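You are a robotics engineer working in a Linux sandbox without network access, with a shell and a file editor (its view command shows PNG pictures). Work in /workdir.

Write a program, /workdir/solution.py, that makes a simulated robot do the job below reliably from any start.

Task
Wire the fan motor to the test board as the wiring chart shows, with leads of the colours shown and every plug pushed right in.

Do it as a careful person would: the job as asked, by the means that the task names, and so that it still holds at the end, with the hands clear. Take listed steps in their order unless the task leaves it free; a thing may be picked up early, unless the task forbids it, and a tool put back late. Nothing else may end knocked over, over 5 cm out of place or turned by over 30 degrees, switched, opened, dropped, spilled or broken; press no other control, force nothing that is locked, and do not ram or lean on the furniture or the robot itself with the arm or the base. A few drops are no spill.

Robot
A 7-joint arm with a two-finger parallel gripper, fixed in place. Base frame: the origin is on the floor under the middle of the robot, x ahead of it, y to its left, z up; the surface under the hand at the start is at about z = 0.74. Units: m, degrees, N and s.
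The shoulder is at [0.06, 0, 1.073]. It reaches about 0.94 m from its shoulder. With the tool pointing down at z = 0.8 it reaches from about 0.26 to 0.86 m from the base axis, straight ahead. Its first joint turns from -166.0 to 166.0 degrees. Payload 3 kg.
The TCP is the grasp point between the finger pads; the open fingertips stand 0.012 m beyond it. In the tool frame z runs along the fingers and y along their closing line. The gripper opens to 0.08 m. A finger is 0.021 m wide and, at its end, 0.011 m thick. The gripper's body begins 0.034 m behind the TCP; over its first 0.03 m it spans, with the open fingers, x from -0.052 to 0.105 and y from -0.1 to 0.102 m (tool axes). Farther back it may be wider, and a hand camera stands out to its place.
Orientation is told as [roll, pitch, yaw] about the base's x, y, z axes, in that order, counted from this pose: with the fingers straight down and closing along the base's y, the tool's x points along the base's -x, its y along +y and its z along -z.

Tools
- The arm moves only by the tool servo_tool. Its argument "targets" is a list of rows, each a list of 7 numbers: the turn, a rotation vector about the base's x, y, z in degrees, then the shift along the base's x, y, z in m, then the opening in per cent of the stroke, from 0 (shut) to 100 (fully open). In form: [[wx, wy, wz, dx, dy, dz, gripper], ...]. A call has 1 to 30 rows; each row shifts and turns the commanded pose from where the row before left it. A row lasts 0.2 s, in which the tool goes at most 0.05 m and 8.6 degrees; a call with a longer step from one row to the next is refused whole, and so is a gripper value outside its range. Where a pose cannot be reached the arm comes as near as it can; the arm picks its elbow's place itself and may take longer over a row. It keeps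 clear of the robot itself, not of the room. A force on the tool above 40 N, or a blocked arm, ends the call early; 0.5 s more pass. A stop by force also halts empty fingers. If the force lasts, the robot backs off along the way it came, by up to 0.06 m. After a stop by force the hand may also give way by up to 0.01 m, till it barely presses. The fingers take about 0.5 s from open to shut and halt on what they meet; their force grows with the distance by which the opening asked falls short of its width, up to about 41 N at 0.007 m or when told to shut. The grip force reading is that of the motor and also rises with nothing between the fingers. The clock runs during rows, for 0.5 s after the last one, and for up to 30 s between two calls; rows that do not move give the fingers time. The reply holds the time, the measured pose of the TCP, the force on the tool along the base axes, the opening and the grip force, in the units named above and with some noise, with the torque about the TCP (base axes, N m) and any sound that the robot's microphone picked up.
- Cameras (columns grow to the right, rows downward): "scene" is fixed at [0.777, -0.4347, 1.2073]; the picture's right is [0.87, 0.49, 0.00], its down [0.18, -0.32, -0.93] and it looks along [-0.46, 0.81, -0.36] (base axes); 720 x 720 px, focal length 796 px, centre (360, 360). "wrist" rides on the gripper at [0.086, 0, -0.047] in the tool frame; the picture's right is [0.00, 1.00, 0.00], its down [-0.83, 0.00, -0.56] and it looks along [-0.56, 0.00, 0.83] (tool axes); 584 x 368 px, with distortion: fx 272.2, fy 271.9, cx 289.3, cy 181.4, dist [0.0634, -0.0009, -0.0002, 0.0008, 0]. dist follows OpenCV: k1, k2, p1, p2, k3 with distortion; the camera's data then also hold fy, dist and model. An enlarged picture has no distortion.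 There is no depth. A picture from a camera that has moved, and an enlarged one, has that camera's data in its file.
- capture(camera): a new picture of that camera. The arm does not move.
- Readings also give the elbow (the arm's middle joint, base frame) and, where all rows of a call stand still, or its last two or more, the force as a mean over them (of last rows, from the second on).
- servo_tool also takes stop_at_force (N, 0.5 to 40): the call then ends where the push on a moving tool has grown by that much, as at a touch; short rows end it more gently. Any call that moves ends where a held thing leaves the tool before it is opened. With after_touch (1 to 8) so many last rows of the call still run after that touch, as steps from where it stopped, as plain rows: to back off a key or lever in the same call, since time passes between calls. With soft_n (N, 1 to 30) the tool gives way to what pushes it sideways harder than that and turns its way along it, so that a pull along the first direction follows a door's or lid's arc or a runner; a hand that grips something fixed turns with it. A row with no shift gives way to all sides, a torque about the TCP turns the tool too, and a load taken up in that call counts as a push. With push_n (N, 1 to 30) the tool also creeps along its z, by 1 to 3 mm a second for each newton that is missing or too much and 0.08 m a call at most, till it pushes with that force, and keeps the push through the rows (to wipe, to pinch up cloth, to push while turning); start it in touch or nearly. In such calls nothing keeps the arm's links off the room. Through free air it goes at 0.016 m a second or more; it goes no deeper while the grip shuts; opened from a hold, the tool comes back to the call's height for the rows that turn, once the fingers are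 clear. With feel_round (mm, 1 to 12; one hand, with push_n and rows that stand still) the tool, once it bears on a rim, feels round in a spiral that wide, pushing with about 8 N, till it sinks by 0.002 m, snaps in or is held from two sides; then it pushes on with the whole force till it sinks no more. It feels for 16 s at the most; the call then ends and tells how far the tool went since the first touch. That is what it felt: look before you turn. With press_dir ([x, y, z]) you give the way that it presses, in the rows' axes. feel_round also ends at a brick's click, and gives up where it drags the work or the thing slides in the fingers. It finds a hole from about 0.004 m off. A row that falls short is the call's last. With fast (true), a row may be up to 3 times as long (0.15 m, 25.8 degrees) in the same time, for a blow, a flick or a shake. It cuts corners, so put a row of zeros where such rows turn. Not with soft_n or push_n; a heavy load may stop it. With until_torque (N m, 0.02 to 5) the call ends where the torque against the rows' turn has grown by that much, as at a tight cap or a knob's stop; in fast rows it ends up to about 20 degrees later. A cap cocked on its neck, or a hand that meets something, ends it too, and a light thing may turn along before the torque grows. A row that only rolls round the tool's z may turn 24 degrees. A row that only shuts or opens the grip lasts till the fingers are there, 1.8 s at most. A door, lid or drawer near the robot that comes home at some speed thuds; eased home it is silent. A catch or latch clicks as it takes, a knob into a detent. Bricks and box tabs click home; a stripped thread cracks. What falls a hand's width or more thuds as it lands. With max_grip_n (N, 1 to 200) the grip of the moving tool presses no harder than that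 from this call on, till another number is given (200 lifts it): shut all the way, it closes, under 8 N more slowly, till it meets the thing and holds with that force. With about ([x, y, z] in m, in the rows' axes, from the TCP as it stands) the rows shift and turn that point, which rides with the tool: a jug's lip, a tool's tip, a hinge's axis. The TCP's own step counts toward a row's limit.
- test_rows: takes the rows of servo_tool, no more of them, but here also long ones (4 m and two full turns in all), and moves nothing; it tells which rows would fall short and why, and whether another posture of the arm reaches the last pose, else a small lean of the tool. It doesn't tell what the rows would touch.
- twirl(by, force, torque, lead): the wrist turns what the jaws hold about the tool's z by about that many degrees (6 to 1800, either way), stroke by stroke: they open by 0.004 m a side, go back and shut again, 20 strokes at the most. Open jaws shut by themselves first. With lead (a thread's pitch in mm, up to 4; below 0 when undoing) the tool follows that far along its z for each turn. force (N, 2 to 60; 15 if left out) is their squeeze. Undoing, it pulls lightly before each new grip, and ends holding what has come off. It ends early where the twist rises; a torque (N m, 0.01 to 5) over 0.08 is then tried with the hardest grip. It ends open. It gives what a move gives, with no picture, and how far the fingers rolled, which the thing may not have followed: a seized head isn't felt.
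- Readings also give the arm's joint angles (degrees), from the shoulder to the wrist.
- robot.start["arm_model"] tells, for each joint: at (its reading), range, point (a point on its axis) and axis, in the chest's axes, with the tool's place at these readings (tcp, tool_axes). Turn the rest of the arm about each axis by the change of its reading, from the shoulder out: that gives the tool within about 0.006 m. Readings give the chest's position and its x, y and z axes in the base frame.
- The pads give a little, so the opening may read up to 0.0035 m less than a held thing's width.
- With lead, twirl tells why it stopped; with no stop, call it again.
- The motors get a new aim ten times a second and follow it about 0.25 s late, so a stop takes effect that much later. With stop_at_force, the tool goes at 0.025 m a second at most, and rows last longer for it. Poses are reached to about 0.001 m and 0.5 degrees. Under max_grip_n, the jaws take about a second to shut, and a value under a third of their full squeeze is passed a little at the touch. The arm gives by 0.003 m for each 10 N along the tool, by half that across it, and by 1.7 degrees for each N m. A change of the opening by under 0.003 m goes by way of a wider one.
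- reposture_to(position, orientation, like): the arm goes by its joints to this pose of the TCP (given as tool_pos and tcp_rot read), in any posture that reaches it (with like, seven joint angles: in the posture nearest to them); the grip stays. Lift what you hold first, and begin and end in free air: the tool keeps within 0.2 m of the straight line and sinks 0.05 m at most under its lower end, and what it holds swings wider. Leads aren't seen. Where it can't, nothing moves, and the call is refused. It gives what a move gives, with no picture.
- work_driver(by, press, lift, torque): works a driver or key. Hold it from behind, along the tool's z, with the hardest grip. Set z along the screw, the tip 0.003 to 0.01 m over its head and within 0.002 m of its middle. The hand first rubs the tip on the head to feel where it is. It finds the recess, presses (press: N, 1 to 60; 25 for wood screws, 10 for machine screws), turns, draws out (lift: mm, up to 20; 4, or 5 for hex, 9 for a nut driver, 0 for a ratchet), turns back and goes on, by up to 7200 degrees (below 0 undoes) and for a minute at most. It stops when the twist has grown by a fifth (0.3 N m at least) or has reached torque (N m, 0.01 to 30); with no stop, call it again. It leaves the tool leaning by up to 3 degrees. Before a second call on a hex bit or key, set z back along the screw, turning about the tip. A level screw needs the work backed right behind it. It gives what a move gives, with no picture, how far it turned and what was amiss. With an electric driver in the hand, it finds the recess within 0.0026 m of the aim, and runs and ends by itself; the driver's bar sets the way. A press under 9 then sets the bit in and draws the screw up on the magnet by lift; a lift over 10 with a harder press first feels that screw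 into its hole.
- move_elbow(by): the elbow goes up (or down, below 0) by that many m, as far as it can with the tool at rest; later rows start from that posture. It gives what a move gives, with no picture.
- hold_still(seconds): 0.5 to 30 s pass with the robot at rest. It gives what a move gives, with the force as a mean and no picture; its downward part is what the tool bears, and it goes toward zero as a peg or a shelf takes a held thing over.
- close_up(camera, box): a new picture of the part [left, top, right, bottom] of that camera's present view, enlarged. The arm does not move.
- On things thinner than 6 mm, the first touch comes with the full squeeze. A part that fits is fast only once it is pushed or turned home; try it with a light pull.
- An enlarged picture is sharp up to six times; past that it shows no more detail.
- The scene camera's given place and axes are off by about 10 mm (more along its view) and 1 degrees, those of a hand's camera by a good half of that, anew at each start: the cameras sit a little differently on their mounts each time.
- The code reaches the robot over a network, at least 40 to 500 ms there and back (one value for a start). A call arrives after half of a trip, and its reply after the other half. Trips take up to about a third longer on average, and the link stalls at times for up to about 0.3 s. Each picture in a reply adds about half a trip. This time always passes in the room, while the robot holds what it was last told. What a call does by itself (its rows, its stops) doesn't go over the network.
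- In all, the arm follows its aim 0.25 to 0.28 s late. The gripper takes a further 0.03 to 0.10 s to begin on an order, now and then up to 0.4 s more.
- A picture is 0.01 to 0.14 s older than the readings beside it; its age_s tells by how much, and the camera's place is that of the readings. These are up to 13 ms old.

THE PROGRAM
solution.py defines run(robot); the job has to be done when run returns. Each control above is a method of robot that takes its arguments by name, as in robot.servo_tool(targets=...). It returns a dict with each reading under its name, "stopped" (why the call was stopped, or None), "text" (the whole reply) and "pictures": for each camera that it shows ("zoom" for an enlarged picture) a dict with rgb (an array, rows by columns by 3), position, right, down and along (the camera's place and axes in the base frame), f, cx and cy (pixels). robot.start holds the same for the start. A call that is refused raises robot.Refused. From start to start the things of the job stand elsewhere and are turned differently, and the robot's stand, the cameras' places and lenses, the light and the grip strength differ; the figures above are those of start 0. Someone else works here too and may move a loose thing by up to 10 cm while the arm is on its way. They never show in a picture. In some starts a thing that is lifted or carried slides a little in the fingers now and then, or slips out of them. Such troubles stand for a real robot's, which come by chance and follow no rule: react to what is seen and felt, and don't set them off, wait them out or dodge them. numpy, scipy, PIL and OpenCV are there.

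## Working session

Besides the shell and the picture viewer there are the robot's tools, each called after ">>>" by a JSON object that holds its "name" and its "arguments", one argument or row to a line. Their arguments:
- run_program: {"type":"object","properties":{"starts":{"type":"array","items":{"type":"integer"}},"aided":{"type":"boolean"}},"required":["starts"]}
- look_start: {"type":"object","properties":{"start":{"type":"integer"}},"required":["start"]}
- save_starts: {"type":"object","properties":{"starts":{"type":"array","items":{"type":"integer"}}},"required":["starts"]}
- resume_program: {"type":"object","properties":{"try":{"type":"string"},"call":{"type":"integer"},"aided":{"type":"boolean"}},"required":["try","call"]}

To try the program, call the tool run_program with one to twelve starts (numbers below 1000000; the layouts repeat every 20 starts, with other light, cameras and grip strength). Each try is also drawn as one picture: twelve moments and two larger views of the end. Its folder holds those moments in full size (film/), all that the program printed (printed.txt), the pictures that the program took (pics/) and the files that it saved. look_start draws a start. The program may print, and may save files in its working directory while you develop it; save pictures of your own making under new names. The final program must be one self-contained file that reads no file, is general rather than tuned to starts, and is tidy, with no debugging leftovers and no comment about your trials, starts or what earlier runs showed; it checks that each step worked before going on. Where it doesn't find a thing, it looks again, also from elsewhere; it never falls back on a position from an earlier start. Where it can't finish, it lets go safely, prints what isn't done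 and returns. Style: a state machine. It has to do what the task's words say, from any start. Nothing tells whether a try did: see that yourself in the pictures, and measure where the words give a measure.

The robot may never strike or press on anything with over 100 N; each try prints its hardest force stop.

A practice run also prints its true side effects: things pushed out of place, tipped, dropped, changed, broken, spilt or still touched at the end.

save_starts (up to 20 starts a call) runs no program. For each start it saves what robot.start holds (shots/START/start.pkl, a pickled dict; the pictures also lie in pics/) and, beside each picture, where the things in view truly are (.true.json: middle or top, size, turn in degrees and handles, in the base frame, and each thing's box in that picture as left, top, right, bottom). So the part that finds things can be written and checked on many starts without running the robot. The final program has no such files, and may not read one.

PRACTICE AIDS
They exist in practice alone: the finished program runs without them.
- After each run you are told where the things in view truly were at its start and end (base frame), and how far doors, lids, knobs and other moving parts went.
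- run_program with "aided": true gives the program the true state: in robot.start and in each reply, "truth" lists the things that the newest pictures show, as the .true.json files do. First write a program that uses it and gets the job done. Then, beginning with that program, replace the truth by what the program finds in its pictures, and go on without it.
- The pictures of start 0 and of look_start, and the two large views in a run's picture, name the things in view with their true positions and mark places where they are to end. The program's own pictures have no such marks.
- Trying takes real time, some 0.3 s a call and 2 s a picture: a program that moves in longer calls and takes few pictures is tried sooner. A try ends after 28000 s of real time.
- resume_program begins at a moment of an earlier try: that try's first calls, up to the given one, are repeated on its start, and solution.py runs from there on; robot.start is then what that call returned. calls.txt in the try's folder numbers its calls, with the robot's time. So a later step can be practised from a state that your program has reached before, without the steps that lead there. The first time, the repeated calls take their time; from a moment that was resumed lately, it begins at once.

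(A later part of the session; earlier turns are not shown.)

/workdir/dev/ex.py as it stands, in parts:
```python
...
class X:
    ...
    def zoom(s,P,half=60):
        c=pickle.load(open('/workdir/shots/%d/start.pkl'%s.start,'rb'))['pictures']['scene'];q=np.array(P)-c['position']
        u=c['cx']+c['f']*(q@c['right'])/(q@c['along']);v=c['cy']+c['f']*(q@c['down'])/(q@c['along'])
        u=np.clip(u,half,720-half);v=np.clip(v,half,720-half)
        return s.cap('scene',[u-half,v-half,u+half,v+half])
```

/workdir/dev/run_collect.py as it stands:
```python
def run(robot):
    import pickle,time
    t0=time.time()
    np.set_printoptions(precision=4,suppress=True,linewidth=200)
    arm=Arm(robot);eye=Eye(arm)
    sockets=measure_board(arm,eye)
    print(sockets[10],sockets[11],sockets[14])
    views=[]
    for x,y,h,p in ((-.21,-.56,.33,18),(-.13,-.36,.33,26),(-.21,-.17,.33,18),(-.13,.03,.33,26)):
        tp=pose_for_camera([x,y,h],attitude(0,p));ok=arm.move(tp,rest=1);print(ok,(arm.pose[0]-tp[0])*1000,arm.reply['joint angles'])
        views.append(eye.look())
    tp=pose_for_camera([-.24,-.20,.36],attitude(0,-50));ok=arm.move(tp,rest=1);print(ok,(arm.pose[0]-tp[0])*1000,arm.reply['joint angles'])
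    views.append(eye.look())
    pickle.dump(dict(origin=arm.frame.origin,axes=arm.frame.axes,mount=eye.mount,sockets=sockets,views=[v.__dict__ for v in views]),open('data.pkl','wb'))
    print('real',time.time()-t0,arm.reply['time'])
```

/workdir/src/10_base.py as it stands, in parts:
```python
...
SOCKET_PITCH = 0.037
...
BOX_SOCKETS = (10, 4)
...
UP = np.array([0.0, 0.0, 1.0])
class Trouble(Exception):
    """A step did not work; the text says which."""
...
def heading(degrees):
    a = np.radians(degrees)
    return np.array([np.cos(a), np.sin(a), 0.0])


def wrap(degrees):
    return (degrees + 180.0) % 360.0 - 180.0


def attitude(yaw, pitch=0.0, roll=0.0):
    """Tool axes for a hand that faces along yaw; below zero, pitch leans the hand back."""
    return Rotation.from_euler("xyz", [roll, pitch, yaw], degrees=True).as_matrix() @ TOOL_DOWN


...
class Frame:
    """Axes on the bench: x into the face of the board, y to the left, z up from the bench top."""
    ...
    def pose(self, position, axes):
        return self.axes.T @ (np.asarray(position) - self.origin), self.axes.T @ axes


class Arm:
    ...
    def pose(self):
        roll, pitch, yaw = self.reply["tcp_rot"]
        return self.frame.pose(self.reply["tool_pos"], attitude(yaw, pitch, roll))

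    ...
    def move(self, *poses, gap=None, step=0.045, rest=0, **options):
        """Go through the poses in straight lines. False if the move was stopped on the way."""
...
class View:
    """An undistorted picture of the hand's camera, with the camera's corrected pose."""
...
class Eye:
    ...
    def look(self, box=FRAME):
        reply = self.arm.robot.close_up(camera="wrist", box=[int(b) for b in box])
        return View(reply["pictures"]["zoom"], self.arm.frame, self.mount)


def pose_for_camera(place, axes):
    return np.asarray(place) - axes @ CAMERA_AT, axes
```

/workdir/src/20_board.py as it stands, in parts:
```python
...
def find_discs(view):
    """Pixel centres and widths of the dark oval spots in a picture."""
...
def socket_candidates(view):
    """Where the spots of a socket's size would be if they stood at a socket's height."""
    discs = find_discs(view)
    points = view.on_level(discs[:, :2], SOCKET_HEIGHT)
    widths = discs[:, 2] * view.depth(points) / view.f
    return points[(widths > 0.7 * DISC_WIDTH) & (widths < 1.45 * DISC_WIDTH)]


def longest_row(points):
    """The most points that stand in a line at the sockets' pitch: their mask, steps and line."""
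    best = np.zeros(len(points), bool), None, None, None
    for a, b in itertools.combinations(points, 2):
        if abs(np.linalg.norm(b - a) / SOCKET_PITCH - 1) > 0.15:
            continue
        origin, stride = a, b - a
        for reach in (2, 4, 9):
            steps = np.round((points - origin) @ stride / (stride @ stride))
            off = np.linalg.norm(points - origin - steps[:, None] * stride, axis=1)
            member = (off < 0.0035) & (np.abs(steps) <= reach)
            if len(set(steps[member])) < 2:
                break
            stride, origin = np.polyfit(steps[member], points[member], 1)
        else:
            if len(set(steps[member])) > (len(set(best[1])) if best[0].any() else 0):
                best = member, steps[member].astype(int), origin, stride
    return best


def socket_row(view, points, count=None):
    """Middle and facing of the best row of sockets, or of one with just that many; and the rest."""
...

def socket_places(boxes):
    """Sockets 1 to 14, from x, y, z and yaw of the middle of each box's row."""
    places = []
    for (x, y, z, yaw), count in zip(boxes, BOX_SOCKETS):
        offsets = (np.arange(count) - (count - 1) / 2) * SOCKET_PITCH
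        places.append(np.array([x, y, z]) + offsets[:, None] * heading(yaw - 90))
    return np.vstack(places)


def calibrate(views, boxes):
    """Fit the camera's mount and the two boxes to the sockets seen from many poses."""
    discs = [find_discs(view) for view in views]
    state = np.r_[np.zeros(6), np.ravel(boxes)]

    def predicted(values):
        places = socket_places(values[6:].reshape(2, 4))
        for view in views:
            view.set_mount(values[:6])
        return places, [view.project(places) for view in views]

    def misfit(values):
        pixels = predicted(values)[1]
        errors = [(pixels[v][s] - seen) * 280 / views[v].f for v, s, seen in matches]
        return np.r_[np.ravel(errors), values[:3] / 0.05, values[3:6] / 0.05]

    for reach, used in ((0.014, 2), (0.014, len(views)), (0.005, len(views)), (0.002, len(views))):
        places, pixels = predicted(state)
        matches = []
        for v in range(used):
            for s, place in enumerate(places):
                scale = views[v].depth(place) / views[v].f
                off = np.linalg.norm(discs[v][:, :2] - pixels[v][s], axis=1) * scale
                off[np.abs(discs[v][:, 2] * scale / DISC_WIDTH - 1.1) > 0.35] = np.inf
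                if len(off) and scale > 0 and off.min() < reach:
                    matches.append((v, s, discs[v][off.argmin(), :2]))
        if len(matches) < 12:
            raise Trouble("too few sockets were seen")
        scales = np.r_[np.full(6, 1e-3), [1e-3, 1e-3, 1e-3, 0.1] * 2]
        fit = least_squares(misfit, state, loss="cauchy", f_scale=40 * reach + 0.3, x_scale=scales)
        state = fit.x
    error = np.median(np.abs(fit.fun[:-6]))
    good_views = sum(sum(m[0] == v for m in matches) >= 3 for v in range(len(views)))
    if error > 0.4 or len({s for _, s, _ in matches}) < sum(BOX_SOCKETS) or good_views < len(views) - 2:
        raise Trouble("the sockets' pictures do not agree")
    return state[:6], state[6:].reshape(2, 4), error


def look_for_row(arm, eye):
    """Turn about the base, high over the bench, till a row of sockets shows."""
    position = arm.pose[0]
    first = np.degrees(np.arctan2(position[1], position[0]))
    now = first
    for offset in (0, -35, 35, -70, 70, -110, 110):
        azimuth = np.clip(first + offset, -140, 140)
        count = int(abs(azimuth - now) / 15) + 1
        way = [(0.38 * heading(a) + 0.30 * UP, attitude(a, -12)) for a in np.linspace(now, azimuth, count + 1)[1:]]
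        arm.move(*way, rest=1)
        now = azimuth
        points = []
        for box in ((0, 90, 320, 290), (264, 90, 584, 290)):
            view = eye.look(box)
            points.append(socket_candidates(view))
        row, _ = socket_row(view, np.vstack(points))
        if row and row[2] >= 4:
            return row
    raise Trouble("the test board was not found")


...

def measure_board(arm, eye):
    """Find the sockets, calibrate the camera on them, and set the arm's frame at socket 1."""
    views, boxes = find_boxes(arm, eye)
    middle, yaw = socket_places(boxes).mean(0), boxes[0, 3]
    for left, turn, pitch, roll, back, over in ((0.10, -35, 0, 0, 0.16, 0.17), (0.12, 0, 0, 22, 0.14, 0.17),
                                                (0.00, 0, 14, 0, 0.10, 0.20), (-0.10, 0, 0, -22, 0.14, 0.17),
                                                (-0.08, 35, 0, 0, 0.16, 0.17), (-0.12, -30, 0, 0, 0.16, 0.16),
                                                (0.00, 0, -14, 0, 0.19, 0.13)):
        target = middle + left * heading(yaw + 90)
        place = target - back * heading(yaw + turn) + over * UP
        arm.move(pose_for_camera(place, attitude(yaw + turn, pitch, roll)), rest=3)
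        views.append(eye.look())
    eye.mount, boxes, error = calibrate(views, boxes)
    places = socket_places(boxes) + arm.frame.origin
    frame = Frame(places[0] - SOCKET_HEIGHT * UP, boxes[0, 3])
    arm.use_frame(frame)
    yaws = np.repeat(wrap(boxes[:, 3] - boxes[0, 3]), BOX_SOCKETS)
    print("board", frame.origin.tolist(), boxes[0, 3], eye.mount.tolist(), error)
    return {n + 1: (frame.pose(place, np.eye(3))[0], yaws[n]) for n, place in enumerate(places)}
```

```bash
cd /workdir; for D in $(ls -d runs/* | tail -4); do echo $D; cut -c1-260 $D/printed.txt | tail -12; done
```

```text
runs/006_start10
board [0.2506677184162681, 0.7032090774325787, 0.7395251792704609] 44.94674480481921 [0.005647375829201145, 0.0005383877404360605, 0.0026687521092246523, 0.0017980345953307636, 0.011099967838400357, 0.0022796687501117894] 0.05899166243979927
(array([-0.   , -0.333,  0.045]), np.float64(0.0)) (array([ 0.0005, -0.4122,  0.0445]), np.float64(-0.03322301662990412)) (array([ 0.0004, -0.5232,  0.0445]), np.float64(-0.03322301662990412))
True [0.0047 0.3752 0.2589] [33.4, 10.6, -8.7, 113.8, -4.7, 72.5, -18.4]
True [-0.2518  1.5407  0.763 ] [47.8, 22.2, -2.8, 97.7, 1.1, 86.0, 0.0]
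True [3.3887 1.6207 0.1589] [58.1, 11.1, 6.7, 113.0, 5.0, 73.1, 18.0]
True [-2.3101  0.1649 -0.937 ] [70.1, 45.8, 10.0, 60.9, 7.0, 95.5, 32.9]
True [-1.4733 -1.9768  0.8924] [49.5, -24.0, 9.6, 149.1, -52.4, 9.7, 63.7]
real 49.75069236755371 44.3
runs/006_start11
  File "<frozen runpy>", line 203, in _run_module_as_main
  File "<frozen runpy>", line 88, in _run_code
  File "solution.py", line 361, in run
    sockets=measure_board(arm,eye)
  File "solution.py", line 337, in measure_board
    views, boxes = find_boxes(arm, eye)
                   ~~~~~~~~~~^^^^^^^^^^
  File "solution.py", line 332, in find_boxes
    raise Trouble("not all the sockets were found")
<run_path>.Trouble: not all the sockets were found
runs/006_start3
  File "<frozen runpy>", line 203, in _run_module_as_main
  File "<frozen runpy>", line 88, in _run_code
  File "solution.py", line 361, in run
    sockets=measure_board(arm,eye)
  File "solution.py", line 337, in measure_board
    views, boxes = find_boxes(arm, eye)
                   ~~~~~~~~~~^^^^^^^^^^
  File "solution.py", line 332, in find_boxes
    raise Trouble("not all the sockets were found")
<run_path>.Trouble: not all the sockets were found
runs/006_start4
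board [0.35671250338514726, 0.6679200797163987, 0.7391153313545649] 44.964699296158955 [-0.0007468410931671779, -0.004839089832132708, -0.0026976376787285162, 0.009352100223480571, -0.007488488682915915, 0.005562018466279465] 0.056420607129700484
(array([-0.   , -0.333,  0.045]), np.float64(0.0)) (array([ 0.0002, -0.412 ,  0.0449]), np.float64(0.04083627858531713)) (array([ 0.0003, -0.523 ,  0.0449]), np.float64(0.04083627858531713))
True [-0.2089 -1.5361 -1.2313] [31.5, 26.3, -15.7, 92.1, -1.5, 78.5, -28.3]
True [ 1.0829 -1.0278 -0.3271] [44.4, 34.1, -10.0, 79.8, 1.4, 92.4, -10.2]
True [ 0.8936 -0.2932  0.0687] [55.9, 14.6, -2.3, 107.9, 3.2, 75.3, 7.5]
True [-1.492   0.92   -0.2271] [65.8, 46.1, 3.0, 59.3, 8.0, 98.6, 22.9]
True [-0.8001  1.1351  0.3023] [43.7, -17.6, 2.3, 147.3, -39.1, 0.5, 40.4]
real 44.3101966381073 36.6
```

```bash
cd /workdir; cat > dev/u.py <<'E'
import sys,json,glob,pickle,os,cv2,numpy as np
np.set_printoptions(precision=4,suppress=True,linewidth=200)
def load_src(*skip):
    g={'__name__':'sol'}
    for f in sorted(glob.glob('/workdir/src/*.py')):
        exec(compile(open(f).read(),f,'exec'),g)
    return g
globals().update({k:v for k,v in load_src().items() if not k.startswith('__')})
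def pic(f):
    d=json.load(open(f[:-4]+'.json'));d={k:(np.array(v) if isinstance(v,list) else v) for k,v in d.items()}
    d['rgb']=cv2.imread(f)[:,:,::-1].copy();return d
def board_of(run):
    for l in open(run+'/printed.txt'):
        if l.startswith('board ['):
            a=l[6:].replace('] ','],').replace(' [',',[');o,y,m,e=eval(a);return Frame(o,y),np.array(m)
def view(f,fr=None,m=None):
    if fr is None:
        b=board_of(os.path.dirname(os.path.dirname(f)));fr,m=b if b else (Frame(),np.zeros(6))
    return View(pic(f),fr,m)
def sheet(ims,cols,out='/workdir/v/a.png',sc=1):
    ims=[cv2.resize(i,None,fx=sc,fy=sc,interpolation=cv2.INTER_AREA if sc<1 else cv2.INTER_CUBIC) if sc!=1 else i for i in ims]
    ims=[np.dstack([i]*3) if i.ndim==2 else i for i in ims]
    H=max(i.shape[0] for i in ims);W=max(i.shape[1] for i in ims)
    ims=[cv2.copyMakeBorder(np.ascontiguousarray(i),0,H-i.shape[0],0,W-i.shape[1],0) for i in ims]
    while len(ims)%cols: ims.append(ims[0]*0)
    cv2.imwrite(out,np.vstack([np.hstack(ims[r:r+cols]) for r in range(0,len(ims),cols)])[:,:,::-1])
E
cat > dev/t1.py <<'E'
from u import *
ims=[]
for r in('006_start3','006_start11'):
    for f in sorted(glob.glob(f'/workdir/runs/{r}/pics/*zoom.png'))[:6]:
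        v=view(f);im=v.rgb.copy()
        for x,y,w in find_discs(v): cv2.circle(im,(int(x),int(y)),int(w*.7),(255,0,255))
        ims.append(im);print(f,len(socket_candidates(v)),socket_row(v,socket_candidates(v))[0])
sheet(ims,2,sc=.7)
E
cd dev; python3 t1.py
```

```text
/workdir/runs/006_start3/pics/002_zoom.png 12 (array([0.4789, 0.4287, 0.045 ]), np.float64(44.728752869771355), 8)
/workdir/runs/006_start3/pics/003_zoom.png 9 (array([0.3325, 0.5769, 0.045 ]), np.float64(44.600346575037484), 5)
/workdir/runs/006_start3/pics/006_zoom.png 8 (array([0.6654, 0.2372, 0.045 ]), np.float64(44.771410395402334), 4)
/workdir/runs/006_start3/pics/007_zoom.png 7 (array([0.4107, 0.4938, 0.045 ]), np.float64(44.75366611923327), 7)
/workdir/runs/006_start3/pics/009_zoom.png 7 (array([0.6654, 0.238 , 0.045 ]), np.float64(44.747232140940255), 4)
/workdir/runs/006_start3/pics/010_zoom.png 9 (array([0.4365, 0.4689, 0.045 ]), np.float64(44.759968472167735), 9)
/workdir/runs/006_start11/pics/002_zoom.png 10 (array([0.2963, 0.5849, 0.045 ]), np.float64(46.374583452289556), 6)
/workdir/runs/006_start11/pics/003_zoom.png 3 None
/workdir/runs/006_start11/pics/006_zoom.png 10 (array([0.4141, 0.468 , 0.045 ]), np.float64(46.2438584720542), 9)
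/workdir/runs/006_start11/pics/007_zoom.png 7 (array([0.2694, 0.6059, 0.045 ]), np.float64(46.652565507199924), 4)
/workdir/runs/006_start11/pics/009_zoom.png 12 (array([0.4402, 0.4407, 0.045 ]), np.float64(46.225082516371096), 7)
/workdir/runs/006_start11/pics/010_zoom.png 10 (array([0.2959, 0.5785, 0.045 ]), np.float64(46.49014982376959), 6)
```

View /workdir/v/a.png

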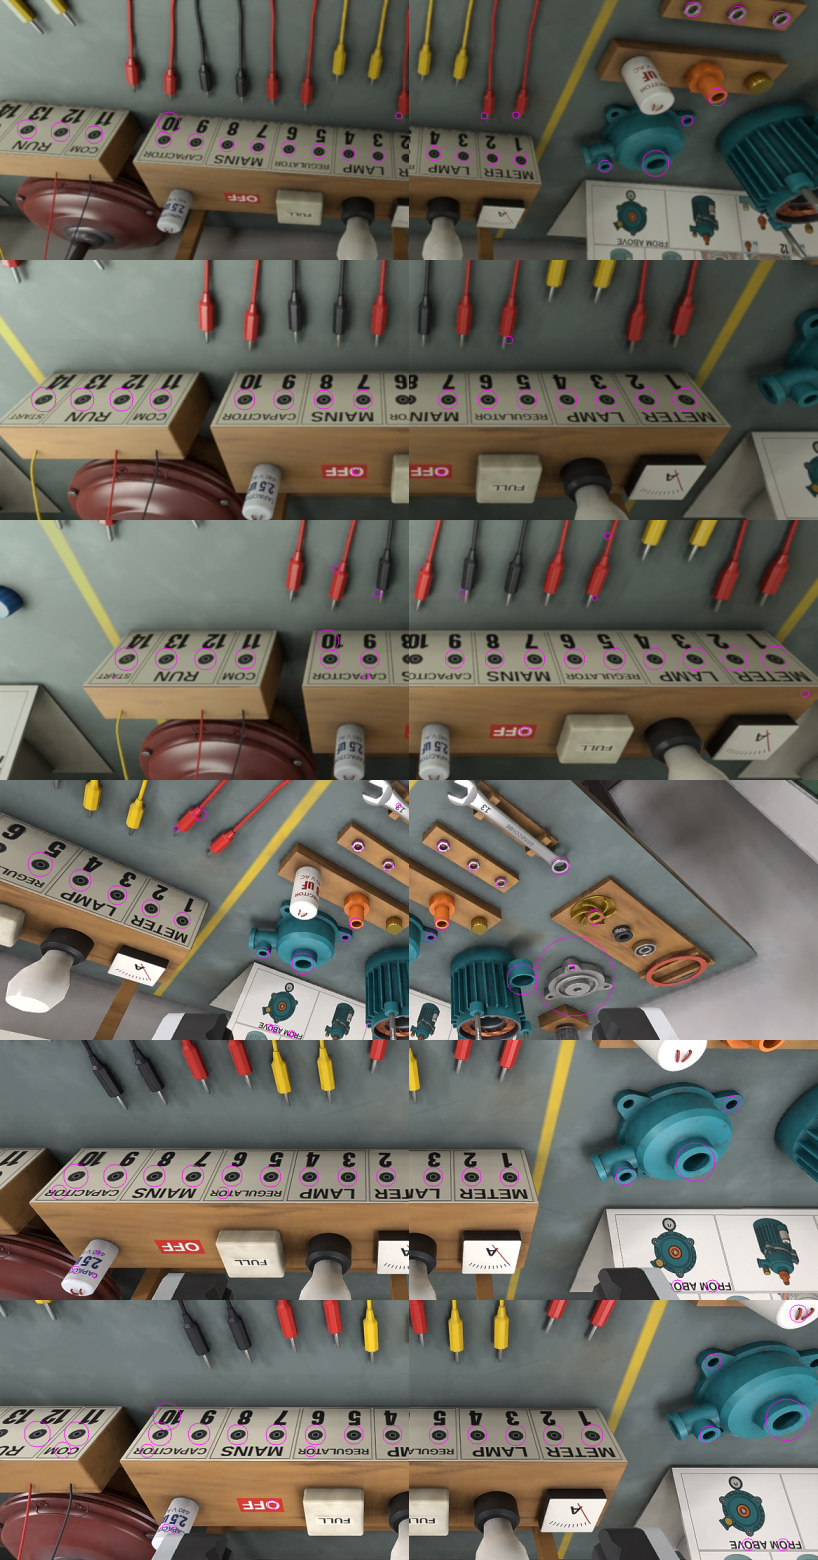

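```bash
cd /workdir; python3 - <<'E'
s=open('src/20_board.py').read()
a=s.index('def longest_row');b=s.index('def socket_places')
s=s[:a]+'''def socket_rows(points, eye_place):
    """Unbroken rows of points at the sockets' pitch, longest first: (middle, facing, count)."""
    runs = []
    for a, b in itertools.permutations(points, 2):
        if abs(np.linalg.norm(b - a) / SOCKET_PITCH - 1) > 0.15:
            continue
        run = [a, b]
        while True:
            off = np.linalg.norm(points - run[-1] - (run[-1] - a) / (len(run) - 1), axis=1)
            if off.min() > 0.003:
                break
            run.append(points[off.argmin()])
        if len(run) >= 3:
            runs.append(np.array(run))
    rows, taken = [], np.full((1, 3), np.inf)
    for run in sorted(runs, key=len, reverse=True):
        if np.linalg.norm(run[:, None] - taken, axis=2).min() > 0.008:
            taken = np.vstack([taken, run])
            facing = np.cross(UP, np.polyfit(np.arange(len(run)), run, 1)[0])
            facing *= np.sign(facing @ (run[0] - eye_place))
            rows.append((run.mean(0), np.degrees(np.arctan2(facing[1], facing[0])), len(run)))
    return rows


'''+s[b:]
a=s.index('def look_for_row');b=s.index('def measure_board')
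s=s[:a]+'''def look_wide(eye):
    return [eye.look(box) for box in ((0, 90, 320, 290), (264, 90, 584, 290))]


def rows_in(views):
    return socket_rows(np.vstack([socket_candidates(view) for view in views]), views[-1].position)


def look_for_row(arm, eye):
    """Turn about the base, high over the bench, till a row of sockets shows."""
    position = arm.pose[0]
    first = now = np.degrees(np.arctan2(position[1], position[0]))
    for offset in (0, -35, 35, -70, 70, -110, 110):
        azimuth = np.clip(first + offset, -140, 140)
        arc = np.linspace(now, azimuth, int(abs(azimuth - now) / 15) + 2)[1:]
        arm.move(*[(0.38 * heading(a) + 0.30 * UP, attitude(a, -12)) for a in arc], rest=1)
        now = azimuth
        rows = rows_in(look_wide(eye))
        if rows and rows[0][2] >= 4:
            return rows[0]
    raise Trouble("the test board was not found")


def find_boxes(arm, eye):
    """Stand before the sockets and tell the board's row of ten from the motor's row of four."""
    middle, yaw, _ = look_for_row(arm, eye)
    left = heading(yaw + 90)
    middle = middle - np.clip(middle @ left, -0.15, 0.15) * left
    views = []
    for aside in (0.0, -0.1, 0.1, -0.2, 0.2):
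        place = middle - 0.23 * heading(yaw) + aside * left + 0.25 * UP
        arm.move(pose_for_camera(place, attitude(yaw, -5)), rest=2)
        views += look_wide(eye)
        rows = [row for row in rows_in(views) if abs(wrap(row[1] - yaw)) < 20]
        for board, motor in itertools.permutations(rows, 2):
            if (board[2], motor[2]) == BOX_SOCKETS and abs((board[0] - motor[0]) @ heading(yaw)) < 0.1:
                return views, np.array([[*board[0], board[1]], [*motor[0], motor[1]]])
    raise Trouble("not all the sockets were found")


'''+s[b:]
s=s.replace("def calibrate(views, boxes):\n    \"\"\"Fit the camera's mount and the two boxes to the sockets seen from many poses.\"\"\"","def calibrate(views, boxes):\n    \"\"\"Fit the camera's mount and the two boxes to the sockets seen from many poses.\"\"\"")
s=s.replace("for reach, used in ((0.014, 2), (0.014, len(views)), (0.005, len(views)), (0.002, len(views))):","for reach in (0.016, 0.012, 0.005, 0.002):").replace("for v in range(used):","for v in range(len(views)):")
s=s.replace("""    good_views = sum(sum(m[0] == v for m in matches) >= 3 for v in range(len(views)))
    if error > 0.4 or len({s for _, s, _ in matches}) < sum(BOX_SOCKETS) or good_views < len(views) - 2:""","""    unsure = 0.2 * np.sqrt(np.diag(np.linalg.pinv(fit.jac.T @ fit.jac))[:3].max())
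    if error > 0.3 or unsure > 0.0005 or len({s for _, s, _ in matches}) < sum(BOX_SOCKETS):""")
s=s.replace("return state[:6], state[6:].reshape(2, 4), error","return state[:6], state[6:].reshape(2, 4), (float(error), float(unsure), len(matches))")
open('src/20_board.py','w').write(s)
E
cat src/10_base.py src/20_board.py dev/run_collect.py > solution.py; sed -i 's/a=l\[6:\].*eval(a)/import re;o,y,m=re.match(r"board (\\[.*?\\]) (\\S+) (\\[.*?\\])",l).groups();o,y,m=eval(o),eval(y),eval(m)/' dev/u.py
```

```text
(no output)
```

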